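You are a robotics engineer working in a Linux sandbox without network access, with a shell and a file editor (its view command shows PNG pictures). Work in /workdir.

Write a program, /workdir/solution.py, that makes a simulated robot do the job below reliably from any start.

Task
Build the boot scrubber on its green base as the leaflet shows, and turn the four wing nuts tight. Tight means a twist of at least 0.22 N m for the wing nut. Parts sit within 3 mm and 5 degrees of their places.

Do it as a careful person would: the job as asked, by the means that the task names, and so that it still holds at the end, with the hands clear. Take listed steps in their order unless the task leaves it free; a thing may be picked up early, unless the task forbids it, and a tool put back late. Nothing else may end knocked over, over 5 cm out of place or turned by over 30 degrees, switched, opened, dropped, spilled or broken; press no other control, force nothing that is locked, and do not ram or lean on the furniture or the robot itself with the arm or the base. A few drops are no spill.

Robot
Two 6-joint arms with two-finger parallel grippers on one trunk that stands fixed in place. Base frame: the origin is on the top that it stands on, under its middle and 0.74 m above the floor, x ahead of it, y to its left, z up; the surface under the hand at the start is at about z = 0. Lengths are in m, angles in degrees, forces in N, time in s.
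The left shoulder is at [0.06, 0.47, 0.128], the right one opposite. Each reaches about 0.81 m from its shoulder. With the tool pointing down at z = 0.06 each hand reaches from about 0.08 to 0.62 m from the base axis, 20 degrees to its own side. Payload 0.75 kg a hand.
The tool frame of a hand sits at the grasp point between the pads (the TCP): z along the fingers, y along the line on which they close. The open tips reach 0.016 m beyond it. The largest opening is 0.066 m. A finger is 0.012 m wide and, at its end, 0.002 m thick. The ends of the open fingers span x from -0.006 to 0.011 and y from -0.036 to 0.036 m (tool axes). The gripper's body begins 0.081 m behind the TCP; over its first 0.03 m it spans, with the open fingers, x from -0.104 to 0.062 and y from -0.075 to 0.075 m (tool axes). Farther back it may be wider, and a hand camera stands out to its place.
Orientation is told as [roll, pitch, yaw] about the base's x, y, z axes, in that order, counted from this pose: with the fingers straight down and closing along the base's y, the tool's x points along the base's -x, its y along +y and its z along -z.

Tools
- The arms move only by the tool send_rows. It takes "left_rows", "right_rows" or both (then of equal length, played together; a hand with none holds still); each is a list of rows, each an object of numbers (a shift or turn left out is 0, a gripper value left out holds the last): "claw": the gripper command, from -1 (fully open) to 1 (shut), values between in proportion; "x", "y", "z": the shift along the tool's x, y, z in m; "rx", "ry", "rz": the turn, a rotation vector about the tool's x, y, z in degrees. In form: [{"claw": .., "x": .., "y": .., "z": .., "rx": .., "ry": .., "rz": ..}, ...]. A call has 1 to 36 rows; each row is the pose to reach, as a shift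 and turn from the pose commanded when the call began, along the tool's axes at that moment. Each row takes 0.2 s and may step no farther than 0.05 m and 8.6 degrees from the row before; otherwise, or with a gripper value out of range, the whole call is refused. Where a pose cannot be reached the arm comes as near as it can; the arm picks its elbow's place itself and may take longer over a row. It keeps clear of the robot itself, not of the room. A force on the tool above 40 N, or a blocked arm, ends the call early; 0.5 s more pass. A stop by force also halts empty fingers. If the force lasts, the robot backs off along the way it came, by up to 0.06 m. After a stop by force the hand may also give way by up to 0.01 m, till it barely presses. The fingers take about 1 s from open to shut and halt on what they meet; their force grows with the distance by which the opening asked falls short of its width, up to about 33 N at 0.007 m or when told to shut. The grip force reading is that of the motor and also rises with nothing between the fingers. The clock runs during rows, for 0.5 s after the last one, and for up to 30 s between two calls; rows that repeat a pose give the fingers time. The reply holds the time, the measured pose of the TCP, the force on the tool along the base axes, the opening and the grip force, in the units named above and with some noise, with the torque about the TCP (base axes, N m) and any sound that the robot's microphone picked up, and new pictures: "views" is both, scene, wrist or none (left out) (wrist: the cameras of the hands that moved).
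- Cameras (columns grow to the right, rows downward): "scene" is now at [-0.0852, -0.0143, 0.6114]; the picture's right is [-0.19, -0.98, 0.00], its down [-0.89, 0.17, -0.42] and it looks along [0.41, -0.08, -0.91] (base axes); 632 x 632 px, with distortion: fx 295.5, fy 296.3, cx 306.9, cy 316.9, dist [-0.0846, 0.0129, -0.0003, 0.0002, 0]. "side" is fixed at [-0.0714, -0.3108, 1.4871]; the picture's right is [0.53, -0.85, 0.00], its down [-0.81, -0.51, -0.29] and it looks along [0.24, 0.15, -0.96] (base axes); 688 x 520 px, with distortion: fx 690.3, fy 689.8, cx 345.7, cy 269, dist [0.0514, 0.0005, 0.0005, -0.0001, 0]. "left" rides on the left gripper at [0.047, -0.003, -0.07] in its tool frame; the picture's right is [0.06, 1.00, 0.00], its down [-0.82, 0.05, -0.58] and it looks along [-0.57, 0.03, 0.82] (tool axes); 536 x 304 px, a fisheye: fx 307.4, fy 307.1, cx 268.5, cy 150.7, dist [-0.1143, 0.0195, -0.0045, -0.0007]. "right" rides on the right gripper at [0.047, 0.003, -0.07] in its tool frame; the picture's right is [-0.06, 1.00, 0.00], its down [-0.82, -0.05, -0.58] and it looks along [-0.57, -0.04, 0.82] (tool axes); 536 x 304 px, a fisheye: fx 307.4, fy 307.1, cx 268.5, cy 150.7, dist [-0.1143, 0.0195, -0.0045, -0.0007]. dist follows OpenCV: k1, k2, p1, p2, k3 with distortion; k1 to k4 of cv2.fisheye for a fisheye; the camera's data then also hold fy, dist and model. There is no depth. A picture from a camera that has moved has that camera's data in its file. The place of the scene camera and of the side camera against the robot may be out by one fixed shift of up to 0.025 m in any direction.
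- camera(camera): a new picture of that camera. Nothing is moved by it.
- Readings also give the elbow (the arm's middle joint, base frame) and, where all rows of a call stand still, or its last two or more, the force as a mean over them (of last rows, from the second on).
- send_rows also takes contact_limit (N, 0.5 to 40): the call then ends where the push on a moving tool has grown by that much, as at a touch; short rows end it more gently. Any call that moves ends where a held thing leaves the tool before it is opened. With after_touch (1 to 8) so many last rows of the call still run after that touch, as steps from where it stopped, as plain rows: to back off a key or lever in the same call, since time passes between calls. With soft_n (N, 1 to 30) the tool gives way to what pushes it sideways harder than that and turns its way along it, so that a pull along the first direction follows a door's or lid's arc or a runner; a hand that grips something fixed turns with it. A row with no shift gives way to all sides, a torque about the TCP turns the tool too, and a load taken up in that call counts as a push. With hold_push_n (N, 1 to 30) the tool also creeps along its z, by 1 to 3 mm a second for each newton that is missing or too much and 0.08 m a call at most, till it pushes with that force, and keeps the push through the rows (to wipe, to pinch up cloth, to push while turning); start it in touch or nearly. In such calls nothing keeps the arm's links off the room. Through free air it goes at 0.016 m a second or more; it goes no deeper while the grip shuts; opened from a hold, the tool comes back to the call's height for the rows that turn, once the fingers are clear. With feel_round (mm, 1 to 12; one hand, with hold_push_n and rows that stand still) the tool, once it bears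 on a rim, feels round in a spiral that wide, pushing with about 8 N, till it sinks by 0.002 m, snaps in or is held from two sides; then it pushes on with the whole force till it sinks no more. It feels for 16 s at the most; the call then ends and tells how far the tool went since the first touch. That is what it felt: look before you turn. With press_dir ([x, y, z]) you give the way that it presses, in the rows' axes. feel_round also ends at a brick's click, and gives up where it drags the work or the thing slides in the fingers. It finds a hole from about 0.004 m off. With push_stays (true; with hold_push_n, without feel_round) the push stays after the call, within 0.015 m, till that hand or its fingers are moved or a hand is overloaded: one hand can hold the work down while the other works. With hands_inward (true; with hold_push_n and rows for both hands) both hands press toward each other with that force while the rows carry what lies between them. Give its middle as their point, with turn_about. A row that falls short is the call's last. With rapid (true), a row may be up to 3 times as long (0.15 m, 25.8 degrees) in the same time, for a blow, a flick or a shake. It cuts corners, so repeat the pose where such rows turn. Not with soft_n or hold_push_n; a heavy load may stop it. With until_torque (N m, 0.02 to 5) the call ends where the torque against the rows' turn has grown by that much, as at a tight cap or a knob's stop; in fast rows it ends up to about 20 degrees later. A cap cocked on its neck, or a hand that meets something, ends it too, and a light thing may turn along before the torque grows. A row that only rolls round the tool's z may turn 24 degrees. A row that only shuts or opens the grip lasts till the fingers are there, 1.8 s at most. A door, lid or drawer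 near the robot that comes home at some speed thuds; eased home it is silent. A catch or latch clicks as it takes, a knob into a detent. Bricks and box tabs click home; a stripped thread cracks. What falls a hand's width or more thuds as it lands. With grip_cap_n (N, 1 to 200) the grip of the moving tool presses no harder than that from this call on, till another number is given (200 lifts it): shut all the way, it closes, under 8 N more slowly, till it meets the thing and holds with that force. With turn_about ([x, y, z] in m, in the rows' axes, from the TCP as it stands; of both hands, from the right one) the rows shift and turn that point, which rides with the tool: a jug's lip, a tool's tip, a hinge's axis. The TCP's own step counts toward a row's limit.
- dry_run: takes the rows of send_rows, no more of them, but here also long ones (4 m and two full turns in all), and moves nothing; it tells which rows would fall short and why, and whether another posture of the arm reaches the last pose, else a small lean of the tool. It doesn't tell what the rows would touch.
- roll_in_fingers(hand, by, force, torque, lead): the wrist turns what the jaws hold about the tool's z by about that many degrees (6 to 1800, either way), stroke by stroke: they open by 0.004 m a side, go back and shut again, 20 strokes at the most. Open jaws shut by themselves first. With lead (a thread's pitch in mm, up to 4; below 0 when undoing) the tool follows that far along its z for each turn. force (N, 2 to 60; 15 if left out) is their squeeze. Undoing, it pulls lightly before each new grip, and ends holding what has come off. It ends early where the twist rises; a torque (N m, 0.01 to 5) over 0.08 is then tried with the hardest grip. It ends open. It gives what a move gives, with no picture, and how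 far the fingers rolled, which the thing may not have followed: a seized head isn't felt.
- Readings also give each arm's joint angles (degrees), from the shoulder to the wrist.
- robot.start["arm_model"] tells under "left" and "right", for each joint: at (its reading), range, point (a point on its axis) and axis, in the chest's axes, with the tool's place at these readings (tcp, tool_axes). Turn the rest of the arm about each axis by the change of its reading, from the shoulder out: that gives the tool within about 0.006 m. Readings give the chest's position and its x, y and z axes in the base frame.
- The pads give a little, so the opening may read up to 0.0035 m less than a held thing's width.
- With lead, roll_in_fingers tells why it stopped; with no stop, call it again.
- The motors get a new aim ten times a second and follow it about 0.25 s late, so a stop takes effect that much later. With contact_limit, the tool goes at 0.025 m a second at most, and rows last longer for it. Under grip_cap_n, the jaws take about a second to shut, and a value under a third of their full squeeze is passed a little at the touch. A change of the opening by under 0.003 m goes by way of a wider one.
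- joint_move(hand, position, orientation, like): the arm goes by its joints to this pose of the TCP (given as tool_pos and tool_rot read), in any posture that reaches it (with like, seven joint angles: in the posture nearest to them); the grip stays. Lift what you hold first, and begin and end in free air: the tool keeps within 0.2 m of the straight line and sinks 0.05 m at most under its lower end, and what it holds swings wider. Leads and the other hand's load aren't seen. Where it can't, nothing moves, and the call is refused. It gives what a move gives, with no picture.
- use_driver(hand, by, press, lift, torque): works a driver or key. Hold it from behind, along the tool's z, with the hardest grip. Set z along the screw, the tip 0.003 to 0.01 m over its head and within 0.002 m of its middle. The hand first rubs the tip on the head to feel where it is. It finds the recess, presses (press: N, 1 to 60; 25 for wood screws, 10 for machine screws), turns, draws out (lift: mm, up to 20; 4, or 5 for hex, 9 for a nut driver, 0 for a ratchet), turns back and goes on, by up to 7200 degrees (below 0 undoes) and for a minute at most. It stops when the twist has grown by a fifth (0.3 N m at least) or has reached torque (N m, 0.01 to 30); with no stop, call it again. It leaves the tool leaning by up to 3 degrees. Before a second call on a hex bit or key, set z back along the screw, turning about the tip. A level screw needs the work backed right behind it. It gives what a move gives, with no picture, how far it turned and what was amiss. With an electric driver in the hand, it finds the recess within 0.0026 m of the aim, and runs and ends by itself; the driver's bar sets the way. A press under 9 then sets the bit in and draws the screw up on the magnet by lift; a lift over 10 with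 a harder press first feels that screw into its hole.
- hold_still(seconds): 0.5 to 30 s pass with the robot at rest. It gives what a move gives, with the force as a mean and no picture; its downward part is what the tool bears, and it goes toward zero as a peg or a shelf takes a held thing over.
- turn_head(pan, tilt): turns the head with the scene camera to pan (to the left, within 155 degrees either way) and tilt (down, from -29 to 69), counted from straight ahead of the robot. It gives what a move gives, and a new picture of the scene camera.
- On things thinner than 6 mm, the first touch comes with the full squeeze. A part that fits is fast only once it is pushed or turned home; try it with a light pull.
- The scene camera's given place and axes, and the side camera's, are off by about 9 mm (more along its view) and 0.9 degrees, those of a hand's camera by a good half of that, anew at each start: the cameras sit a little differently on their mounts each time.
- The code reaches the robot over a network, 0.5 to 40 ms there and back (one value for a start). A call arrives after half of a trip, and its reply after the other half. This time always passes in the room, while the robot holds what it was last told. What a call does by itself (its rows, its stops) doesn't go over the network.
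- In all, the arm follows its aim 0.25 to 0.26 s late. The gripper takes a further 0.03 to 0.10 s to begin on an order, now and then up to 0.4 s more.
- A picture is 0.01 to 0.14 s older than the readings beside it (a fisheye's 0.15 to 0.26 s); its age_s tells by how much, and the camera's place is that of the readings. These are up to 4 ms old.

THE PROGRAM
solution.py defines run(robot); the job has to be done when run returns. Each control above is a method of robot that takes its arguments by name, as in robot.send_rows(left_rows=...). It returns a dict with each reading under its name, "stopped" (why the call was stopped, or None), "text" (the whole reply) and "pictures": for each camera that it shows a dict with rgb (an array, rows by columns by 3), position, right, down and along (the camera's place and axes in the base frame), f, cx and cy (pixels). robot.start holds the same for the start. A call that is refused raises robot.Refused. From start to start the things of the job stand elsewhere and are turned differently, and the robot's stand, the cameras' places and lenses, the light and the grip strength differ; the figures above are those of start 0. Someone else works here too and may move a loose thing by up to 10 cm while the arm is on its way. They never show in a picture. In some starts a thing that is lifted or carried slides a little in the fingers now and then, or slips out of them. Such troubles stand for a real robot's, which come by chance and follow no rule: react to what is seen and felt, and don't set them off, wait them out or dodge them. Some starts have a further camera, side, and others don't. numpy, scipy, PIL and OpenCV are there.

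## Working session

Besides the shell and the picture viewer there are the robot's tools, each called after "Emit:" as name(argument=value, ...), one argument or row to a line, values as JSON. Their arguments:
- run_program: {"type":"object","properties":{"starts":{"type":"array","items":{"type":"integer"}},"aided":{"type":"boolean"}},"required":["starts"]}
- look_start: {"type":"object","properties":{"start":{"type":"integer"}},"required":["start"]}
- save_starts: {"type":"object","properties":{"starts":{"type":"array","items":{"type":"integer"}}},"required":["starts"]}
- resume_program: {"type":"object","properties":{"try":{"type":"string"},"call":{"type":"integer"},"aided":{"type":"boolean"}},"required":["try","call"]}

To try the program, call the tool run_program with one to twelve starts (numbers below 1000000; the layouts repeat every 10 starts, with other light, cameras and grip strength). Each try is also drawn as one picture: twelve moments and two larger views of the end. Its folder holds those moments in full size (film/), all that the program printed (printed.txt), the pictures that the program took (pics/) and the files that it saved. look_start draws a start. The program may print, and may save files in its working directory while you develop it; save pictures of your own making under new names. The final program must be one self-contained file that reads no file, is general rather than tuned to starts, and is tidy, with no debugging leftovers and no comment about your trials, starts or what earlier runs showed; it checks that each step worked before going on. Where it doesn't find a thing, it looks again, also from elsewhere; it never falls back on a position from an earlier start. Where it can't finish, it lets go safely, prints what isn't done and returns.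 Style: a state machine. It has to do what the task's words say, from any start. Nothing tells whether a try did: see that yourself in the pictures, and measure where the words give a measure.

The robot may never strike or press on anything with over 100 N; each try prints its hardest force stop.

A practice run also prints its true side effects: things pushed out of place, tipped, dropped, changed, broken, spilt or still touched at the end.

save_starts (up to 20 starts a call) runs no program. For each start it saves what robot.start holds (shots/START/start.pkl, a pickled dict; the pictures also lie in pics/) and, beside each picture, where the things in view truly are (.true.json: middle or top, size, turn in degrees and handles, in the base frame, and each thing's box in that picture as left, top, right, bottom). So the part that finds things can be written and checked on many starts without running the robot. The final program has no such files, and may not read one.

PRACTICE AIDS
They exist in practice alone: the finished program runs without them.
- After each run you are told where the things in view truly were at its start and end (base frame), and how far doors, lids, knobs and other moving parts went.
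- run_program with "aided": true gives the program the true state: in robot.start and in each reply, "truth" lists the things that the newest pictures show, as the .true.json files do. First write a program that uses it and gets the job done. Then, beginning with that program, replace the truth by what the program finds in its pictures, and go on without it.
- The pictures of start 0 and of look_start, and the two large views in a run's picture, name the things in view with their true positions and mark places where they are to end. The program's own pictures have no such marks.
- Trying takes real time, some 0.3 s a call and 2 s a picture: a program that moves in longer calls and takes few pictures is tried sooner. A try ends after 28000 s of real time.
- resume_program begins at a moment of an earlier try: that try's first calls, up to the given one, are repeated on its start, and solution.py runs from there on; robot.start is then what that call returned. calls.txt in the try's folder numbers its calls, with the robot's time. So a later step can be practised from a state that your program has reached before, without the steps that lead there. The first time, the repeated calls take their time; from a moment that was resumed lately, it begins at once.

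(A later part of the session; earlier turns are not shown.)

```bash
cd /workdir; cat src/g_arm.py src/a_head.py src/b_kinematics.py
```

```text
# ---------------------------------------------------------------- driving one arm

WIDE_OPEN, EMPTY = 0.066, 1.5 * MM
PAD = np.array([3.6, 0, 16]) * MM
FRICTION = np.array([0.26, 0, 0, 0.15, 0.1, 0.15]) * DEG
SAG_PER_TORQUE, FRICTION_PER_SAG = 0.155 * DEG, 0.64
JOINT_SIGNS = {"left": np.array([-1, 1, 1, -1, 1, -1]), "right": np.ones(6)}


class Setback(Exception):
    """A step did not work out; the state machine decides how to go on."""


def between(start, end, fractions):
    step = gap(end, start)
    return [nudged(start, step * fraction) for fraction in fractions]


def eased(count):
    """Fractions of a way that start and end gently."""
    return (1 - np.cos(np.linspace(0, np.pi, int(np.ceil(count * np.pi / 2)) + 2)[1:])) / 2


class Arm:
    """Knows where an arm truly is, and brings it to a pose in spite of its soft joints."""

    def __init__(self, robot, side):
        self.robot, self.side = robot, side
        self.lens = View(robot.start["pictures"][side])
        self.given_mount = inverse(read_pose(robot.start, side)) @ self.lens.given
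        self.mount, self.calibration, self.correction = self.given_mount, np.zeros(6), np.zeros(6)
        self.finger_sighting, self.base_sightings = None, []
        self.load, self.trim = 0.0, np.zeros((2, 6))
        self.shut = False
        self.note(robot.start)
        self.lose_aim()

    def note(self, reply):
        self.reply, self.opening = reply, reply[self.side + "_opening"]
        self.reading = joints_for(self.side, read_pose(reply, self.side))

    def lose_aim(self):
        """After a stop the commanded pose is only known roughly."""
        self.aim, self.aim_age = self.reading + self.lag_band(self.reading).mean(0), np.inf

    def correct(self, tool=None):
        """Takes the hand to be at the pose where it was seen; with none, goes by the calibration alone."""
        self.correction = 0 if tool is None else joints_for(self.side, tool) - self.reading - self.calibration

    @property
    def offsets(self):
        return self.calibration + self.correction

    @property
    def joints(self):
        return self.reading + self.offsets

    @property
    def tool(self):
        return tool_pose(self.side, self.joints)

    def effort(self, tool, start=None):
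        """Roughly the seconds that the way to a pose takes."""
        change = abs(joints_for(self.side, tool) - (self.joints if start is None else start))
        return (change / DEG / (20, 20, 20, 30, 30, 30)).max()

    def bodies(self, joints=None, opening=None):
        return arm_bodies(self.side, self.joints if joints is None else joints,
                          self.opening if opening is None else opening)

    def reaches(self, tool, margin=2 * DEG):
        reading = joints_for(self.side, tool) - self.offsets
        return bool(((reading > LOWEST + margin) & (reading < HIGHEST - margin)).all())

    def leaned(self, tool):
        """The pose, leaned about the fingertips as little as it takes to be within easy reach."""
        tip = carry(tool, PAD)
        axis = np.cross(unit((tip - SHOULDERS[self.side]) * (1, 1, 0)), Z)
        for angle in np.arange(0, 8, 0.25) * DEG:
            result = pose(tip, turn(axis * angle)) @ pose(-tip) @ tool
            if joints_for(self.side, result)[2] - self.offsets[2] > 33 * DEG:
                break
        return result

    def look(self):
        view = View(self.robot.camera(camera=self.side)["pictures"][self.side])
        self.reading = joints_for(self.side, view.given @ inverse(self.given_mount))
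        view.frame, view.screens = self.tool @ self.mount, finger_bodies(self.tool, self.opening)
        return view

    def imagine(self, tool):
        """The camera as it would stand with the open hand at a pose; its picture is not to be used."""
        self.lens.frame, self.lens.screens = tool @ self.mount, finger_bodies(tool, WIDE_OPEN)
        return self.lens

    def lag_band(self, joints):
        """By how much the command has to lead a joint that moves down (first row) or up."""
        links = link_poses(self.side, joints)
        outward = links[0][:3, 0]
        elbow, wrist, tool = ((links[i][:3, 3] - SHOULDERS[self.side]) @ outward for i in (2, 4, 6))
        moments = 0.86 * wrist + (0.41 + self.load) * tool + np.array([0.81, -1.27 - self.load]) * elbow
        sag = np.r_[0, -SAG_PER_TORQUE * 9.81 * moments, 0, 0, 0]
        friction = FRICTION + FRICTION_PER_SAG * abs(sag)
        return sag + np.outer(SIGNS, friction) + self.trim

    def send(self, aims, opening=None, **options):
        """Sends commanded joint angles as rows. Returns why the call was stopped, if it was."""
        back = inverse(tool_pose(self.side, self.aim))
        rows = []
        for aim in aims:
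            step = (gap(back @ tool_pose(self.side, aim), pose()) / (1, 1, 1, DEG, DEG, DEG)).round(6)
            rows.append(dict(zip(("x", "y", "z", "rx", "ry", "rz"), map(float, step))))
        if opening is not None:
            rows[0]["claw"] = float(np.clip(1 - 2 * opening / WIDE_OPEN, -1, 1))
            self.shut = opening == 0
        self.note(self.robot.send_rows(**{self.side + "_rows": rows}, **options))
        self.aim, self.aim_age = aims[-1], self.aim_age + 1
        if "left the tool" in (self.reply["stopped"] or ""):
            self.shut = False
        if self.reply["stopped"] or any("out of reach" in key for key in self.reply):
            self.lose_aim()
        return self.reply["stopped"]

    def play(self, path, opening=None, free=True, **options):
        """Follows true joint angles. A move through free air also teaches how the joints lag."""
        if np.isnan(path).any():
            raise Setback("a pose is out of reach")
        last, (low, high) = self.reading, self.lag_band(self.reading)
        slack = np.clip((self.aim - last - low) / np.maximum(high - low, 1e-4), 0, 1)
        aims, speed = [self.aim], 3 if options.get("rapid") else 1
        for joints in np.array(path) - self.offsets:
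            slack = np.clip(slack + (joints - last) / (0.12 * DEG), 0, 1)
            low, high = self.lag_band(joints)
            aim, last = joints + low + slack * (high - low), joints
            aims += list(np.linspace(aims[-1], aim, int(self.stride(aims[-1], aim) / speed) + 2)[1:])
        for first in range(1, len(aims), 36):
            if self.aim is not aims[first - 1]:
                return "out of reach"
            if self.send(aims[first:first + 36], opening, **options):
                return self.reply["stopped"]
        if free:
            short = np.clip(last - self.reading, -0.5 * DEG, 0.5 * DEG)
            gain = 0.35 + 0.08 * np.array([slack < 0.2, slack > 0.8])
            self.trim = np.clip(0.95 * self.trim + gain * short, -0.8 * DEG, 0.8 * DEG)
        return None

    def stride(self, start, end):
        """The length of a move, in the longest rows that the robot takes."""
        rates = np.array([jacobian(self.side, joints) @ (end - start) for joints in np.linspace(start, end, 3)])
        return max(norm(rates[:, :3]).max() / 0.047, norm(rates[:, 3:]).max() / (8.2 * DEG))

    def glide(self, tool, speed=0.1, **options):
        """Moves in a straight line."""
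        if self.aim_age == np.inf and options.get("free", True):
            self.renew_aim()
        step = gap(tool, self.tool)
        count = max(norm(step[:3]) / (0.2 * speed), norm(step[3:]) / (6.5 * DEG))
        poses = between(self.tool, tool, eased(count)) + [tool]
        return self.play([joints_for(self.side, frame) for frame in poses], **options)

    def swing(self, waypoints, **options):
        """Moves through free air by the joints."""
        if self.aim_age > 8:
            self.renew_aim()
        path = [self.joints]
        for joints in waypoints:
            start = path[-1]
            path += [start + (joints - start) * fraction for fraction in eased(1.13 * self.stride(start, joints))]
        return self.play(path[1:] + path[-1:], **options)

    def renew_aim(self):
        """Rows count from the commanded pose, of which one slowly loses track; this tells it anew."""
        frame = tool_pose(self.side, self.aim)
        angles = Rotation.from_matrix(frame[:3, :3] @ DOWN).as_euler("xyz", degrees=True)
        like = np.insert(self.aim * JOINT_SIGNS[self.side] / DEG, 2, 0)
        with contextlib.suppress(self.robot.Refused):
            self.note(self.robot.joint_move(hand=self.side, position=frame[:3, 3].tolist(),
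                                            orientation=angles.tolist(), like=like.tolist()))
            self.aim_age = np.inf if self.reply["stopped"] else 0

    def miss(self, tool, points):
        return norm((carry(tool, points) - carry(self.tool, points)) * (1, 1, 0.4)).max()

    def settle(self, tool, points, tolerance, tries=4):
        """Corrects the pose till the given points of the tool's frame are near enough to their places."""
        for _ in range(tries):
            if self.miss(tool, points) < tolerance or self.glide(tool, 0.01, contact_limit=15):
                break
        return self.miss(tool, points)

    def set_opening(self, opening):
        self.send([self.aim], opening)
        return self.opening


"""Builds the boot scrubber on its green base with two soft arms and three cameras."""

import contextlib
import functools
import itertools

import cv2
import numpy as np
from scipy import ndimage
from scipy.optimize import least_squares
from scipy.spatial import ConvexHull
from scipy.spatial.transform import Rotation

MM = 0.001
DEG = np.pi / 180
X, Y, Z = np.eye(3)


# ---------------------------------------------------------------- poses (4 x 4 matrices)

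def pose(position=(0, 0, 0), rotation=None):
    result = np.eye(4)
    result[:3, 3] = position
    if rotation is not None:
        result[:3, :3] = rotation
    return result


def turn(vector):
    """Rotation matrix of a rotation vector."""
    return cv2.Rodrigues(np.asarray(vector, float))[0]


def turn_vector(rotation):
    return Rotation.from_matrix(rotation[:3, :3]).as_rotvec()


def flat_pose(x, y, z, yaw):
    return pose((x, y, z), turn(Z * yaw))


def inverse(frame):
    return np.linalg.inv(frame)


def carry(frame, points):
    return np.asarray(points, float) @ frame[:3, :3].T + frame[:3, 3]


def nudged(frame, step):
    """The pose shifted by step[:3] and turned about its own origin by step[3:], in outer axes."""
    return pose(frame[:3, 3] + step[:3], turn(step[3:]) @ frame[:3, :3])


def gap(frame, other):
    """The step that nudges `other` into `frame`."""
    return np.r_[frame[:3, 3] - other[:3, 3], turn_vector(frame[:3, :3] @ other[:3, :3].T)]


def raised(frame, height):
    return pose(Z * height) @ frame


def yaw_of(frame):
    return np.arctan2(frame[1, 0], frame[0, 0])


def flattened(frame):
    """The upright pose on the table below a pose."""
    return flat_pose(*frame[:2, 3], 0, yaw_of(frame))


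def wrap(angle, period=2 * np.pi):
    return (angle + period / 2) % period - period / 2


def norm(vectors):
    return np.linalg.norm(vectors, axis=-1)


def unit(vectors):
    return vectors / np.maximum(norm(vectors), 1e-12)[..., None]


# ---------------------------------------------------------------- the arms' build

SHOULDERS = {"left": np.array([0.06, 0.47, 0.128]), "right": np.array([0.06, -0.47, 0.128])}
UPPER_ARM, FOREARM, HAND = np.array([0.06, 0.0, 0.3]), 0.3, 0.1997
LINKS = ((Z, 0 * X), (Y, 0 * X), (Y, UPPER_ARM), (X, FOREARM * X), (Y, 0 * X), (X, 0 * X))
LINK_TO_TOOL = pose(HAND * X, [[0, 0, 1], [0, 1, 0], [-1, 0, 0]])
DOWN = np.diag([-1.0, 1.0, -1.0])
LOWEST = np.array([-165, -80, 22, -120, 12, -166]) * DEG
HIGHEST = np.array([165, 66, 165, 120, 119, 166]) * DEG


def link_poses(side, joints):
    """The poses of the six links and, last, of the tool."""
    frames = [pose(SHOULDERS[side])]
    for (axis, offset), angle in zip(LINKS, joints - np.array([0, 0, np.pi / 2, 0, 0, 0])):
        frames.append(frames[-1] @ pose(offset, turn(axis * angle)))
    return frames[1:] + [frames[-1] @ LINK_TO_TOOL]


def tool_pose(side, joints):
    return link_poses(side, joints)[-1]


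def joints_for(side, tool):
    """Joint angles (elbow up, wrist bent down) that give the tool's pose; NaN beyond the reach."""
    wrist = tool[:3, 3] - HAND * tool[:3, 2] - SHOULDERS[side]
    upper, kink = norm(UPPER_ARM), np.arctan2(UPPER_ARM[0], UPPER_ARM[2])
    cosine = (wrist @ wrist - upper ** 2 - FOREARM ** 2) / (2 * upper * FOREARM)
    if abs(cosine) > 1:
        return np.full(6, np.nan)
    bend, waist = np.arccos(cosine), np.arctan2(wrist[1], wrist[0])
    shoulder = (np.arctan2(np.hypot(wrist[0], wrist[1]), wrist[2]) - kink
                - np.arctan2(FOREARM * np.sin(bend), upper + FOREARM * cosine))
    forearm = turn(Z * waist) @ turn(Y * (shoulder + bend + kink - np.pi / 2))
    rest = forearm.T @ tool[:3, :3] @ LINK_TO_TOOL[:3, :3].T
    return np.array([waist, shoulder, bend + kink, np.arctan2(rest[1, 0], -rest[2, 0]),
                     np.arccos(np.clip(rest[0, 0], -1, 1)), np.arctan2(rest[0, 1], rest[0, 2])])


def jacobian(side, joints):
    """How the tool shifts and turns per radian of each joint."""
    *links, tool = link_poses(side, joints)
    axes = np.array([link[:3, :3] @ axis for link, (axis, _) in zip(links, LINKS)])
    return np.r_[np.cross(axes, [tool[:3, 3] - link[:3, 3] for link in links]).T, axes.T]


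def read_pose(reply, side):
    rotation = Rotation.from_euler("xyz", reply[side + "_tool_rot"], degrees=True).as_matrix()
    return pose(reply[side + "_tool_pos"], rotation @ DOWN)
```

```bash
cd /workdir; cat src/i_bench.py; sed -n 305,332p src/m_job.py
```

```text
# ---------------------------------------------------------------- what is known of the bench

WALL, LEAST_SUPPORT = 0.765, 0.3
TABLE_TOP = [box((-100, 900), (-900, 900), (-23, -3), TABLE, False)]
HEAD_POLE = Body(POLE, pose())
ROOM = [Body([box((WALL / MM, 800), (-900, 900), (0, 700), CLUTTER, False)], pose()), HEAD_POLE]


class Bench:
    def __init__(self):
        self.base, self.leaflet, self.racks, self.parts, self.ruled_out = None, [], [], [], []
        self.head_shift, self.head_turn = np.zeros(3), np.eye(3)
        self.unexplained, self.upset = np.zeros((0, 3)), set()

    def bodies(self, without=None):
        return ([self.base] * (self.base is not None) + self.leaflet + self.racks
                + [part for part in self.parts if part is not without])

    def seated(self):
        return [part for part in self.parts if part.seat is not None]

    def built(self):
        return [self.base] + self.seated()

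    def loose(self, kind):
        return [part for part in self.parts if part.kind is kind and part.seat is None]

    def strays(self):
        return [part for part in self.parts if part.astray]

    def free_seats(self, kind):
        taken = [part.seat for part in self.parts if part.kind is kind]
        return [seat for seat in range(len(kind.seats)) if seat not in taken]

    def seat_frame(self, kind, seat):
        return self.base.frame @ kind.seats[seat]

    def find_base(self, view):
        """Finds the base in a picture whose camera is not yet known well. True if it is there."""
        score, frame = Ground([view]).best(BASE_PATTERN, FEET)
        if score < 0.5:
            return False
        base = Body(BASE, flat_pose(*frame[:3, 3], wrap(yaw_of(frame), np.pi)))
        support = fit([(view, base, [base])], [Belief([base], 0.02, np.array([2, 2, 5]) * DEG)], (8, 5, 3, 2))
        if share(support) < 0.4:
            return False
        self.base = Body(BASE, flat_pose(*base.frame[:2, 3], FEET, yaw_of(base.frame)))
        view.frame = self.base.frame @ inverse(base.frame) @ view.frame
        return True

    def learn_head(self, view):
        self.head_shift, self.head_turn = view.eye - view.given[:3, 3], view.given[:3, :3].T @ view.frame[:3, :3]

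    def head_frame(self, view):
        return pose(view.given[:3, 3] + self.head_shift, view.given[:3, :3] @ self.head_turn)

    def place_head(self, view):
        """Finds the pose of the head's camera by the base."""
        view.frame, built = self.head_frame(view), self.built()
        nudge = best_nudge([(view, body, built) for body in built], pose(), (0.03, 0.03, 0, 0, 0, 0), (3 * MM,) * 6)
        view.frame = inverse(nudge) @ view.frame
        fit([(view, self.base, built)], [Belief([view], 4 * MM, 0.4 * DEG)], (4, 3, 2))

    def track_base(self, view, reach, least):
        """Looks for the base within reach of its place, and moves it there with all that is on it.

        A move of less than `least` is put down to the head's camera instead."""
        view.frame, step = self.head_frame(view), 4 * MM
        built = [Body(body.solids, body.frame) for body in self.built()]
        sightings = [(view, body, built) for body in built]
        nudge = best_nudge(sightings, self.base.frame, (reach, reach, 0, 0, 0, reach / 0.2), (step,) * 5 + (2 * DEG,))
        for body in built:
            body.frame = nudge @ body.frame
        found = share(fit(sightings, [Belief(built, (step, step, 1e-5), (1e-4, 1e-4, 2 * DEG))], (4, 3, 2, 2))) > 0.52
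        if found and norm(built[0].corners() - self.base.corners()).max() < least:
            view.frame = self.base.frame @ inverse(built[0].frame) @ view.frame
            self.learn_head(view)
        elif found:
            place(self.built(), [body.frame for body in built])
        return found

    def find_leaflet(self, views):
        score, frame = Ground(views).best(LEAFLET_PATTERN, yaws=np.arange(-44, 45, 2) * DEG)
        if score > 0.5:
            self.leaflet = [Body(LEAFLET, frame)]
            fit([(view, *self.leaflet, self.leaflet) for view in views],
                [Belief(self.leaflet, (0.015, 0.015, 1e-4), np.array([0.1, 1, 4]) * DEG)], (8, 5, 3))

    def rule_out(self, part):
        """Forgets a part that is not where it was thought to be."""
        self.parts.remove(part)
        self.ruled_out.append(part)

    def postures(self, kind):
        return [posture for posture in kind.postures if kind in self.upset or not posture.fallen]

    def take_stock(self, views, whole_table=True):
        """Finds the loose parts. Wide pictures replace what was known of them, near ones add to it."""
        former = [part for part in self.parts if part.seat is None and not part.astray and whole_table]
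        self.parts = [part for part in self.parts if part not in former]
        ground = Ground(views)
        ground.explain(self.leaflet + [HEAD_POLE], 4)
        ground.crop_to_table()
        ground.explain([self.base] + self.parts)
        for kind in SEARCH_ORDER:
            wanted = len(self.free_seats(kind))
            while 0 < wanted and len(self.loose(kind)) < wanted + 2 * (kind is NUT):
                postures = self.postures(kind)[:1 if kind is NUT else None]
                score, frame, posture = max(((*ground.best(posture.pattern, posture.level), posture)
                                             for posture in postures), key=lambda match: match[0])
                if score < posture.least_score * (1 if whole_table else 0.85):
                    break
                part = Part(kind, frame @ posture.rest)
                ground.explain([part])
                if not part.is_among(self.ruled_out, 0.015) and part.corners()[:, 0].max() < WALL:
                    self.parts.append(part)
            for part in former:
                if part.kind is kind and not part.is_among(self.parts, 0.03):
                    if len(self.loose(kind)) < wanted or (wanted and kind is NUT and ground.hides(part.frame[:3, 3])):
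                        self.parts.append(part)
        if not self.racks and len(self.loose(STRIP)) == 2:
            self.racks = [Body(RACK, flattened(part.frame)) for part in self.loose(STRIP)]
        if whole_table:
            strange = ~np.isin(ground.layer(4 * MM), (TABLE, CLUTTER, PAPER)).reshape(ground.shape)
            cells = ground.cells[ndimage.binary_opening(strange, np.ones((3, 3))).ravel()]
            self.unexplained = np.c_[cells, np.zeros(len(cells))]

    def still_there(self, view, part):
        """Checks a part's measured place in a picture from close above it, and refines it."""
        scene, start = self.bodies(), part.frame
        sightings, small = [(view, part, scene)], len(part.kind.holes) == 1
        if small:
            search_pose(sightings, pose(start[:3, 3]), (3 * MM, 3 * MM, 0, 0, 0, 24 * DEG), (0.75 * MM,) * 5 + (2 * DEG,))
        elif part.kind is BAR:
            search_along(sightings, 0.06)
        belief = Belief([part], np.array([1, 1, 0.5]) * MM, np.array([0.1, 0.1, 4 if small else 1]) * DEG,
                        pose(part.frame[:3, 3]))
        support = fit(sightings, [belief], (3, 2) if small else (8, 5, 3, 2))
        colours = 0.3 if part.kind in (BAR, NUT) else agreement(view, part, scene)
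        few, near = support[0, 1] < 12, norm(gap(part.frame, start)[:3]) < 5 * MM
        if share(support) > 0.3 and colours > 0.2 and near and not (few and colours > 0.5):
            return True
        part.frame = start
        return colours > (0.5 if few else 0.8) and (few or near)

    def try_posture(self, view, part, posture, flat):
        """Fits the part in a posture near a flat pose. Returns the support that it finds, and its pose."""
        kind, trial = part.kind, Part(part.kind, flat @ posture.rest)
        sightings = [(view, trial, self.bodies(part) + [trial])]
        span, swing = (0.012, 15 * DEG) if len(kind.holes) == 1 else (0.012, 1.4 * posture.pattern.yaw_step)
        search_pose(sightings, flat, (span, span, 0, 0, 0, swing * (kind is not SPACER or posture.fallen)),
                    (1.2 * MM,) * 5 + (swing / 4,))
        if kind is BAR:
            search_along(sightings, 0.06)
        pivot = trial.frame @ inverse(posture.rest)
        belief = Belief([trial], np.array([3, 3, 1]) * MM, (posture.wobble, 0.3 * DEG, 6 * DEG), pivot)
        return fit(sightings, [belief], (6, 4, 3, 2)), trial.frame

    def pinpoint(self, view, part):
        """Measures a loose part in a hand's picture. False if it is not near its place."""
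        kind, centre = part.kind, part.frame[:3, 3]
        radius = 0.06 if kind in self.upset else 0.03
        ground = Ground([view], centre, radius + 0.17, 2 * MM)
        alike = (kind, BLACK_SOLE) if kind is SPACER else (kind,)
        ground.explain([body for body in self.bodies(part) if getattr(body, "kind", kind) in alike], 0)
        trials = []
        for posture in self.postures(kind):
            reach = radius + norm(posture.pattern.anchor)
            score, flat = ground.best(posture.pattern, posture.level, lambda cells: norm(cells - centre[:2]) < reach)
            if score < 0.7 * posture.least_score or norm(flat[:2, 3] - centre[:2]) > radius:
                if kind is not BAR or posture.fallen:
                    continue
                flat = flattened(part.frame)
            trials += [self.try_posture(view, part, posture, flat @ flat_pose(0, 0, 0, yaw)) for yaw in posture.yaws]
        trials = [(share(support) + share(support, nearly=True), frame)
                  for support, frame in trials if share(support) >= LEAST_SUPPORT]
        if trials:
            part.frame = max(trials, key=lambda pair: pair[0])[1]
        return bool(trials)

    def find_on_pegs(self, view, part, target):
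        """Looks for the part anywhere between its seat and the tops of its pegs. True if it is there."""
        kind, scene = part.kind, self.bodies(part)
        travel = kind.peg + self.base.frame[2, 3] - target[2, 3]
        register(view, self.built(), scene)
        trials = []
        for height, yaw in itertools.product(np.arange(0, travel, 0.008), kind.postures[0].yaws if kind is NUT else [0]):
            trial = Part(kind, target @ flat_pose(0, 0, height, yaw))
            sightings = [(view, trial, scene + [trial])]
            search_pose(sightings, trial.frame, (0, 0, 0.005, 0, 5 * DEG * (len(kind.holes) > 1), 15 * DEG * (kind is NUT)),
                        (1, 1, MM, 1, 0.7 * DEG, 4 * DEG))
            belief = Belief([trial], np.array([0.5, 0.5, 2]) * MM, np.array([1, 1, 6 if kind is NUT else 0.3]) * DEG)
            trials.append((share(fit(sightings, [belief], (4, 3, 2))), trial.frame))
        support, frame = max(trials, key=lambda pair: pair[0])
        if support >= 0.5:
            part.frame = frame
        return support >= 0.5

    def trace(self, views, part, radius):
        """Finds a fallen part, within the radius of its place, in pictures from several sides. True if it is there."""
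        scene, trials = self.bodies(part), []
        for view in views:
            register(view, self.built(), scene)
        traces = Traces(views, scene + ROOM + [Body(TABLE_TOP, pose())])
        for score, frame in traces.best_poses(part.solids, part.frame[:3, 3], radius)[:6]:
            trial = Part(part.kind, frame)
            support = fit([(view, trial, scene + [trial]) for view in views],
                          [Belief([trial], 4 * MM, 6 * DEG)], (10, 7, 5, 3, 2))
            trials.append((min(share(support), 2 * score), trial.frame))
        support, frame = max(trials, key=lambda pair: pair[0])
        if support > 0.4:
            part.come_to_rest(frame)
        return support > 0.4

    def free_spots(self):
        """Places on the table that are clear of all known things, with the room around each."""
        spots = np.array(list(itertools.product(np.arange(0.08, 0.5, 0.02), np.arange(-0.4, 0.41, 0.025), [0.0])))
        room = np.full(len(spots), np.inf)
        for solid, back, wire in Crowd(self.bodies() + ROOM).pieces:
            room = np.minimum(room, solid.distance(carry(back, spots + Z * max(wire[:, 2].min(), 0))))
        if len(self.unexplained):
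            room = np.minimum(room, norm(spots[:, None] - self.unexplained[::3]).min(1))
        return spots[room > 0.035], room[room > 0.035]



    def measure_held(self, search=False):
        """Measures the held part against the base with both hands' cameras; returns how well it fits."""
        self.check_hold()
        arm, part, landmarks = self.move.arm, self.move.part, self.landmarks()
        arm.correct()
        self.cell.held[arm] = part, self.pinched(self.cell.held[arm][1])
        (own, _), *others = sights = self.look_at_work()
        self.follow_hand()
        for view, scene in others:
            register(view, landmarks, scene)
        pad, of_part = arm.tool @ pose(PAD - Z * 4 * MM), [(view, part, scene) for view, scene in sights]
        of_base = [(view, body, scene) for view, scene in sights for body in landmarks]
        cameras = [thing for view, _ in sights for thing in (view, *view.screens)]
        starts, trials = [thing.frame for thing in cameras], []
        margin = 0.02 if len(part.kind.holes) > 1 else 0.05
        rocking = np.array([0.5, 3, 6 if part.kind is NUT else 0.3]) * DEG
        steps = camera_steps(of_base[:len(landmarks)]) if search else [np.zeros(6)]
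        for (rank, part.frame), step in itertools.product(enumerate(self.slid_poses(of_part, pad, search)), steps):
            place(cameras, starts)
            hand = Belief([own, part, *own.screens], 0.8 * MM, 0.2 * DEG, pad)
            hand.apply(np.r_[step[:3] @ pad[:3, :3], 0, 0, 0])
            support = fit(of_part + of_base, [hand, Belief([part], np.array([1.2, 0.3, 1.5]) * MM, rocking, pad),
                                              *(Belief([view], 0.5 * MM, 0.1 * DEG) for view, _ in others)], (6, 4, 3, 2))
            merit = share(support[:len(sights)]) + share(support[len(sights):]) - margin * bool(rank) - 0.03 * step.any()
            trials.append((merit, support, own.frame, part.frame))
        _, support, camera, part.frame = max(trials, key=lambda trial: trial[0])
        seen, around = np.split(support, [len(sights)])
```

```bash
cd /workdir; cat src/j_cell.py; cat dev/t72.py dev/rec.py
```

```text
# ---------------------------------------------------------------- both arms and the head at the bench

SIDE_PANS, SURVEY_TILT = (-38, 38), 55
SLIP = 10 * DEG
PATCHES = np.array(list(itertools.product((0.16, 0.36, 0.56), np.arange(-0.6, 0.61, 0.2), [0.0])))
REGION = [lathe(0, 0, [(115, 0), (115, 20)], WOOD, 8)]


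def pointing(position, heading, tilt=0.0):
    """A tool pose whose camera looks toward the heading, with the fingers leaning that way by the tilt."""
    return pose(position, turn(Z * heading) @ turn(-Y * tilt) @ DOWN)


def backed_off(tool, distance=0.055):
    return tool @ pose(-Z * distance)


def rocked(tool, angle):
    """The pose turned about the line between the fingertips, as a held part may turn."""
    return tool @ pose(PAD, turn(Y * angle)) @ pose(-PAD)


def whitener(covariance, shift, tilt):
    """Weights for a measured pose, with the least doubt that its covariance does not show."""
    return np.linalg.inv(np.linalg.cholesky(covariance + np.diag(np.repeat([shift, tilt], 3) ** 2)))


class Cell:
    def __init__(self, robot):
        self.robot, self.bench = robot, Bench()
        self.arms = [Arm(robot, side) for side in SHOULDERS]
        self.held, self.patches = {}, []

    def other(self, arm):
        return self.arms[arm is self.arms[0]]

    def moving_bodies(self, arm, joints, opening=None):
        bodies = arm.bodies(joints, opening)[3:]
        if arm in self.held:
            part, in_hand = self.held[arm]
            tool = tool_pose(arm.side, joints)
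            bodies += [Body(part.solids, rocked(tool, slip) @ in_hand) for slip in (-SLIP, SLIP)]
        return bodies

    def obstacles(self, arm, without=None):
        """What the arm has to keep clear of. The table lies no higher than the part that is to be taken."""
        level = 0 if without is None else min(without.corners()[:, 2].min(), 0)
        without = self.held[arm][0] if arm in self.held else without
        return self.bench.bodies(without) + ROOM + [Body(TABLE_TOP, pose(Z * level))] + arm.bodies()[:1]

    def lift_off(self, arm):
        """Lifts the held part off the table, and away from an arm's foot if it lies close to one."""
        part, in_hand = self.held[arm]
        lifted = arm.leaned(raised(backed_off(arm.tool, 0.05), 0.015))
        away = np.concatenate([part.corners() - shoulder for shoulder in SHOULDERS.values()]) * (1, 1, 0)
        away = away[norm(away).argmin()]
        slanting = pose(unit(away) * 0.035) @ lifted
        if norm(away) < 0.135 and arm.reaches(slanting):
            crowd = Crowd(self.bench.bodies(part))
            if all(crowd.clearance([Body(part.solids, tool @ in_hand), *finger_bodies(tool, arm.opening)]) > 2 * MM
                   for tool in between(arm.tool, slanting, (0.2, 0.4, 0.6, 0.8))):
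                lifted = slanting
        return arm.glide(lifted, 0.06)

    def route(self, arm, goal, opening=None):
        """Waypoints to the goal's joints that keep clear of everything, or None."""
        fixed, other = Crowd(self.obstacles(arm)), Crowd(self.other(arm).bodies())

        def room(joints):
            bodies = self.moving_bodies(arm, joints, opening)
            return min(fixed.clearance(bodies, 0.012), other.clearance(bodies, 0.03) - 0.018)

        def clear(start, end):
            fractions = np.linspace(0, 1, int(abs(end - start)[:3].max() / (3 * DEG)
                                              + abs(end - start)[3:].max() / (20 * DEG)) + 3)[1:]
            return all(room(start + (end - start) * fraction) >= least for fraction in fractions)

        def lifted(joints, height, reach):
            tool = tool_pose(arm.side, joints)
            outward = (tool[:3, 3] - SHOULDERS[arm.side]) * (1, 1, 0)
            spot = SHOULDERS[arm.side] * (1, 1, 0) + unit(outward) * min(norm(outward), reach)
            joints = joints_for(arm.side, pose(spot + Z * max(height, tool[2, 3]), tool[:3, :3]))
            return np.clip(joints - arm.offsets, LOWEST, HIGHEST) + arm.offsets

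        def ways_up(end):
            """Clear ways up from an end; if need be, the whole arm is first raised and turned aside."""
            for first in [[]] + [[end + np.array([waist, -12, 0, 0, 0, 0]) * DEG] for waist in (0, 8, -8)]:
                for height, reach in ((0.22, 0.5), (0.27, 0.4), (0.27, 0.28)):
                    way = first + [lifted([end, *first][-1], height, reach)]
                    if not np.isnan(way).any() and all(map(clear, [end] + way, way)):
                        yield way

        for wanted in (0.011, 0.005) if not np.isnan(goal).any() else ():
            least = min(wanted, room(arm.joints) - MM, max(room(goal) - MM, 2 * MM))
            if room(goal) < least:
                break
            if clear(arm.joints, goal):
                return [goal]
            for up, down in itertools.product(*(itertools.islice(ways_up(end), 3) for end in (arm.joints, goal))):
                if clear(up[-1], down[-1]):
                    return up + down[::-1] + [goal]
        return None

    def travel(self, arm, tool, opening=None):
        goal = joints_for(arm.side, tool)
        if not arm.reaches(tool, 0):
            raise Setback("a pose is out of reach")
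        route = self.route(arm, goal, opening)
        if route is None and not self.is_parked(self.other(arm)):
            self.park(self.other(arm))
            route = self.route(arm, goal, opening)
        if route is None:
            raise Setback("no clear way for the %s arm" % arm.side)
        if arm.swing(route, opening=opening):
            raise Setback("the %s arm was stopped on its way" % arm.side)

    def rest_pose(self, arm, variant=0):
        outward = np.sign(SHOULDERS[arm.side][1])
        heading, reach = ((95, 0.25), (15, 0.22))[variant]
        spot = SHOULDERS[arm.side] * (1, 1, 0) + turn(Z * outward * heading * DEG) @ X * reach
        return pointing(spot + Z * (0.2, 0.27)[variant], outward * heading * DEG)

    def is_parked(self, arm, variant=0):
        return norm(arm.tool[:3, 3] - self.rest_pose(arm, variant)[:3, 3]) < 0.04

    def park(self, arm, variant=0):
        if not self.is_parked(arm, variant):
            route = self.route(arm, joints_for(arm.side, self.rest_pose(arm, variant)))
            if route is None or arm.swing(route):
                raise Setback("the %s arm cannot get out of the way" % arm.side)

    def head_view(self, pan, tilt=SURVEY_TILT):
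        view = View(self.robot.turn_head(pan=pan, tilt=tilt)["pictures"]["scene"])
        view.screens = [body for arm in self.arms for body in arm.bodies()]
        return view

    def lose(self, arm):
        """Notes that the held part is left where it is: it may have fallen there, and lie in any way."""
        part, in_hand = self.held.pop(arm)
        part.frame, part.astray, arm.load = flattened(arm.tool @ in_hand), True, 0.0
        self.bench.upset.add(part.kind)

    def withdraw(self, arm):
        """Loosens the fingers unless they carry a part, and raises the hand out of whatever it is near."""
        if arm in self.held and (arm.opening < EMPTY or not arm.shut):
            self.lose(arm)
        if arm not in self.held and arm.opening < WIDE_OPEN - 0.012:
            arm.set_opening(arm.opening + 0.008)
        for _ in range(9):
            if Crowd(self.obstacles(arm)).clearance(self.moving_bodies(arm, arm.joints)) > 0.015:
                break
            ways = (raised(arm.tool, 0.02), backed_off(arm.tool, 0.02), arm.leaned(raised(arm.tool, 0.02)))
            way = next(filter(arm.reaches, ways), None)
            if way is None:
                break
            before = arm.tool
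            arm.glide(way, 0.03, free=False, contact_limit=22)
            if arm in self.held and norm(gap(arm.tool, before)[:3]) < 0.01:
                self.lose(arm)
                arm.set_opening(arm.opening + 0.008)

    def follow_base(self, variant, least=0.0):
        """Parks the arms and finds the base anew with the head. Returns the picture."""
        for arm in self.arms:
            self.park(arm, variant)
        view = self.head_view(0)
        if not any(self.bench.track_base(view, reach, least) for reach in (0.06, 0.15)):
            raise Setback("the base is lost")
        return view

    def survey(self, variant=0):
        """Looks over the whole table with the head."""
        views = [self.follow_base(variant, 4 * MM)] + [self.head_view(pan) for pan in SIDE_PANS]
        for view in views:
            self.bench.place_head(view)
        if not self.bench.leaflet:
            self.bench.find_leaflet(views)
        self.bench.take_stock(views)

    def arms_near(self, point):
        return sorted(self.arms, key=lambda arm: norm(SHOULDERS[arm.side] - point))

    def views_around(self, spot):
        """Up to four pictures of a place, from different sides."""
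        region, views, tried = Body(REGION, pose(spot * (1, 1, 0))), [], []
        for arm in np.repeat(self.arms_near(spot), 2):
            self.park(self.other(arm))
            if self.go_and_see(arm, region, [region], (0.3, 0.36, 0.44), (48, 62, 76), tried=tried, apart=0.6):
                views.append(arm.look())
                views[-1].screens += self.other(arm).bodies() + arm.bodies()[:1]
                tried.append(arm.tool)
        return views

    def comb_table(self, kinds):
        """Goes on looking over the table, patch by patch, with the hands' cameras till a part of the kinds shows."""
        self.patches = self.patches or sorted(PATCHES, key=lambda patch: -norm(patch - self.bench.base.frame[:3, 3]))
        while self.patches and not any(map(self.bench.loose, kinds)):
            patch = self.patches.pop()
            arm = self.arms_near(patch)[0]
            crowd = Crowd(self.obstacles(arm))
            tools = [tool for tool in self.viewpoints(arm, patch, (0.3, 0.36), (75, 60, 45), range(-90, 91, 30), 25 * DEG)
                     if crowd.clearance(self.moving_bodies(arm, joints_for(arm.side, tool), WIDE_OPEN), 0.04) >= 0.04]
            if tools:
                try:
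                    self.travel(arm, tools[len(tools) // 6], WIDE_OPEN)
                except Setback:
                    continue
                view = arm.look()
                view.screens += self.other(arm).bodies() + arm.bodies()[:1]
                self.bench.take_stock([view], whole_table=False)

    def viewpoints(self, arm, target, distances, elevations, headings, sight=27 * DEG):
        """Reachable tool poses whose camera sees the target; headings count from the arm's own."""
        outward = target - SHOULDERS[arm.side]
        for distance, elevation, heading in itertools.product(distances, elevations, headings):
            tool = pointing((0, 0, 0), np.arctan2(outward[1], outward[0]) + heading * DEG,
                            (90 - elevation) * DEG - sight)
            tool[:3, 3] = target - carry(tool, arm.mount[:3, 3] + distance * (turn(-Y * sight) @ Z))
            if arm.reaches(tool, 7 * DEG):
                yield tool

    def go_and_see(self, arm, body, scene, distances, elevations, keep_off=(), then=None, also=np.zeros((0, 3)),
                   tried=(), apart=0.35):
        """Takes the hand's camera to where it sees as much of the body's outline as it can."""
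        corners = np.r_[body.corners(), also]
        target = (corners.min(0) + corners.max(0)) / 2
        tools = [tool for sight in (18, 31)
                 for tool in self.viewpoints(arm, target, distances, elevations, range(-120, 121, 24), sight * DEG)]
        promises = []
        for tool in tools + [arm.tool]:
            view = arm.imagine(tool)
            pixels = view.project(corners)
            fresh = all(norm(unit(view.eye - target) - unit(carry(old, arm.mount[:3, 3]) - target)) > apart
                        for old in tried)
            if fresh and view.shows(pixels, 14).all():
                delay = arm.effort(tool) + (0 if then is None else arm.effort(tool, joints_for(arm.side, then)))
                promises.append((np.sqrt(norm(np.ptp(pixels, axis=0))) * np.exp(-delay / 30), tool))
        fixed, moving = Crowd(self.obstacles(arm)), Crowd(keep_off)
        merits = []
        for promise, tool in sorted(promises, key=lambda pair: -pair[0]):
            bodies = self.moving_bodies(arm, joints_for(arm.side, tool), WIDE_OPEN)
            if min(moving.clearance(bodies, 0.035) - 0.015, fixed.clearance(bodies, 0.02)) > 0.019:
                edges = Edges(arm.imagine(tool), body, scene, 8)
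                merits.append((promise * (edges.weight.sum() / edges.whole) ** 2, tool))
                if len(merits) >= 16:
                    break
        for _, tool in sorted(merits, key=lambda pair: -pair[0])[:3]:
            if arm.effort(tool) < 0.01 and arm.opening > WIDE_OPEN - 3 * MM:
                return True
            route = self.route(arm, joints_for(arm.side, tool), WIDE_OPEN)
            if route is not None:
                return not arm.swing(route, opening=WIDE_OPEN)
        return False

    def sight_fingers(self, arm):
        """Finds where the hand's camera sits by looking at its own fingertips. True if they were seen."""
        sightings = []
        for opening in (0.008, 0.036, WIDE_OPEN):
            arm.send([arm.aim] * 3, opening)
            view = arm.look()
            view.frame, view.screens = arm.given_mount, []
            tips = finger_bodies(pose(), arm.opening, FINGER_TIPS)
            sightings += [(view, tip, tips) for tip in tips]
        nudge = best_nudge(sightings, view.frame, (0.012, 0.012, 0.018, 0, 0, 0), (0.7 * MM, 0.7 * MM, 2 * MM, 1, 1, 1))
        belief = Belief([view for view, _, _ in sightings[::2]], np.array([4, 4, 8]) * MM, 0.45 * DEG)
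        belief.apply(gap(inverse(nudge @ view.frame) @ view.frame, pose()))
        if share(fit(sightings, [belief], (7, 5, 4, 3, 2, 2))) < 0.35:
            return False
        arm.mount = view.frame
        arm.finger_sighting = view.frame, whitener(belief.covariance, 0.15 * MM, 0.05 * DEG)
        return True

    def sight_base(self, arm):
        """Measures the hand's camera against the base, for the adjustment. True if the fit is beyond doubt."""
        base, view = self.bench.base, arm.look()
        starts = [view.frame]
        yaws = yaw_of(base.frame) + np.arange(-16, 17, 1) * DEG
        score, frame = Ground([view], base.frame[:3, 3], 0.35).best(BASE_PATTERN, FEET, yaws=yaws)
        if score > 0.3:
            starts.insert(len(arm.base_sightings) >= 2, base.frame @ inverse(frame) @ view.frame)
        steps = [np.zeros(6), *np.r_[np.eye(6), -np.eye(6)] * np.repeat([0.02, 4 * DEG], 3)]
        best = (0.0, None)
        for step, start in itertools.product(steps, starts):
            view.frame = nudged(base.frame, step) @ inverse(base.frame) @ start
            view.screens = finger_bodies(view.frame @ inverse(arm.mount), arm.opening)
            belief = Belief([view] + view.screens, 0.03, 5 * DEG)
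            support = share(fit([(view, base, self.bench.bodies())], [belief], (14, 10, 6, 4, 3, 2)))
            if support > best[0]:
                weights = whitener(belief.covariance, 0.3 * MM, 0.05 * DEG)
                best = support, (arm.reading, inverse(base.frame) @ view.frame, weights)
            if support > 0.8:
                break
        if best[0] > 0.7:
            arm.base_sightings.append(best[1])
        return best[0] > 0.7

    def adjust(self):
        """Finds the joints' offsets, the cameras' mounts and the base's place that suit all sightings."""
        base = self.bench.base
        guess = np.r_[base.frame[:2, 3], FEET, yaw_of(base.frame)]

        def misfit(values):
            terms = [(values[:4] - guess) / (0.03, 0.03, 0.7 * MM, 3 * DEG)]
            for arm, (offsets, shift) in zip(self.arms, values[4:].reshape(2, 2, 6)):
                mount, weights = arm.finger_sighting
                terms += [offsets / (np.repeat([1.5, 4.5], 3) * DEG), weights @ shift]
                for reading, seen, weights in arm.base_sightings:
                    camera = tool_pose(arm.side, reading + offsets) @ mount @ nudged(pose(), shift)
                    terms.append(weights @ gap(inverse(flat_pose(*values[:4]) @ seen) @ camera, pose()))
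            return np.concatenate(terms)

        start = np.r_[guess, np.concatenate([np.r_[arm.calibration, np.zeros(6)] for arm in self.arms])]
        best = least_squares(misfit, start, x_scale=MM, max_nfev=6)
        best = least_squares(misfit, best.x, x_scale=MM, max_nfev=6, loss="soft_l1", f_scale=2)
        moved = flat_pose(*best.x[:4]) @ inverse(base.frame)
        for body in self.bench.bodies():
            body.frame = moved @ body.frame
        for arm, (offsets, shift) in zip(self.arms, best.x[4:].reshape(2, 2, 6)):
            arm.calibration, arm.mount = offsets, arm.finger_sighting[0] @ nudged(pose(), shift)
        return np.sqrt(np.mean(best.fun ** 2))

    def calibrate(self, arm, wanted=5):
        """Looks at the base from postures that differ as much as they can."""
        target, arm.base_sightings = self.bench.base.frame[:3, 3] + Z * 0.04, []
        crowd = Crowd(self.obstacles(arm))
        tools = [tool for tool in self.viewpoints(arm, target, (0.29, 0.35), (48, 62, 76), range(-120, 121, 20))
                 if crowd.clearance(self.moving_bodies(arm, joints_for(arm.side, tool)), 0.05) >= 0.05]
        postures = np.array([joints_for(arm.side, tool) for tool in tools]) * (2, 2, 2, 1, 1, 0.6)
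        novelty = -norm(postures - postures.mean(0))
        for attempt in range(min(len(tools), 2 * wanted)):
            choice = novelty.argmax()
            distance = norm(postures - postures[choice])
            novelty = np.minimum(novelty, distance) if attempt else distance
            try:
                self.travel(arm, tools[choice])
            except Setback:
                continue
            if self.sight_base(arm):
                self.adjust()
            if len(arm.base_sightings) >= wanted:
                break
        self.park(arm)
        return len(arm.base_sightings) >= 3


from rec import *
for d in sorted(glob.glob('/workdir/runs/02[289]_start*')):
    run=os.path.basename(d); out=[]; want=None; L=list(loglines(run))
    for i,(c,t,s) in enumerate(L):
        if s.startswith('== inspect'): want=nums(s.split(' at ')[1])[:3+1] if 'scraper' in s else None
        if want and s.startswith('  pinpoint True'):
            b=builder_at(run,c); v,arm=view_at(b,run,c); parts=b.bench.loose(BAR)
            if not parts: continue
            p=min(parts,key=lambda p:norm(p.frame[:2,3]*1e3-want[:2])); p.frame=flat_pose(*np.array(want[:2])*MM,0,want[3]*DEG); r=b.bench.pinpoint(v,p)
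            n=nums(s); old=flat_pose(*np.array(n[:2])*MM,0,n[3]*DEG); g=gap(inverse(old)@p.frame,pose())
            out.append('%d pin %s %.1f %.1f %.0f'%(c,'' if r else 'FAIL',g[0]*1e3,g[1]*1e3,g[5]/DEG))
            nxt=[(c2,s2) for c2,_,s2 in L[i+1:i+12] if s2.startswith('  still_there')]
            if nxt:
                v,arm=view_at(b,run,nxt[0][0],0.021); f=p.frame; r=b.bench.still_there(v,p); g=gap(inverse(f)@p.frame,pose())
                out[-1]+=' st %s%s %.1f'%('' if r else 'FAIL','' if 'True' in nxt[0][1] else '(wasF)',g[0]*1e3)
    print(run[-2:],' | '.join(out),flush=True)
from lib import *
import re,types
START=pickle.load(open('/workdir/shots/0/start.pkl','rb')) if os.path.exists('/workdir/shots/0/start.pkl') else pickle.load(open(sorted(glob.glob('/workdir/shots/*/start.pkl'))[0],'rb'))
class FakeRobot:
    start=START
    class Refused(Exception): pass
def builder_at(run,call):
    """a Builder with the last saved state before the call"""
    fs=sorted((int(re.findall(r'\d+',os.path.basename(f))[0]),f) for f in glob.glob('/workdir/runs/%s/state_*.pkl'%run))
    f=[f for n,f in fs if n<=call][-1]; S=pickle.load(open(f,'rb')); b=Builder(FakeRobot()); B=b.bench
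    for a,s in zip(b.arms,S['arms']): a.calibration,a.mount,a.trim,a.finger_sighting,a.base_sightings=s
    M=pickle.load(open('/workdir/runs/%s/moves.pkl'%run,'rb')) if os.path.exists('/workdir/runs/%s/moves.pkl'%run) else []
    for a in b.arms:
        first=[m for m in M if m[0]==a.side]
        if first and first[0][1][0]<40:
            a.lens=View(load_pic('/workdir/runs/%s/pics/000_%s.png'%(run,a.side))); a.given_mount=inverse(tool_pose(a.side,first[0][1][2]))@a.lens.given
    B.base=Body(BASE,S['base']); B.leaflet=[Body(LEAFLET,f) for f in S['leaf']]; B.head_shift,B.head_turn=S['head']; B.parts=[]
    for n,f,seat in S['parts']:
        p=Part([k for k in SEARCH_ORDER if k.name==n][0],f); p.seat=seat; B.parts.append(p); p.solids=globals().get('SPUN_NUT',p.solids) if seat is not None and p.kind is NUT else p.solids
    B.racks=[Body(RACK,flattened(f)) for f in S.get('racks',[])]; B.unexplained=S.get('unexplained',B.unexplained); B.upset={k for k in SEARCH_ORDER if k.name in S.get('upset',[])}
    return b
_P={}
def view_at(b,run,call,opening=WIDE_OPEN):
    if run not in _P: _P[run]=pics_of(run)[0]
    f=_P[run][call]; side=os.path.basename(f)[:-4].split('_')[1]; v=View(load_pic(f))
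    if side=='scene':
        b.bench.place_head(v); return v,None
    arm=b.arms[side=='right']; arm.reading=joints_for(side,v.given@inverse(arm.given_mount)); arm.opening=opening
    v.frame,v.screens=arm.tool@arm.mount,finger_bodies(arm.tool,opening); return v,arm
def loglines(run):
    for l in open('/workdir/runs/%s/log.txt'%run):
        m=re.match(r'\[(\d+) (\d+) c\d+\] (.*)',l)
        if m: yield int(m[1]),int(m[2]),m[3]
def nums(s): return [float(x) for x in re.findall(r'-?\d+\.?\d*(?:e-?\d+)?',s)]
```

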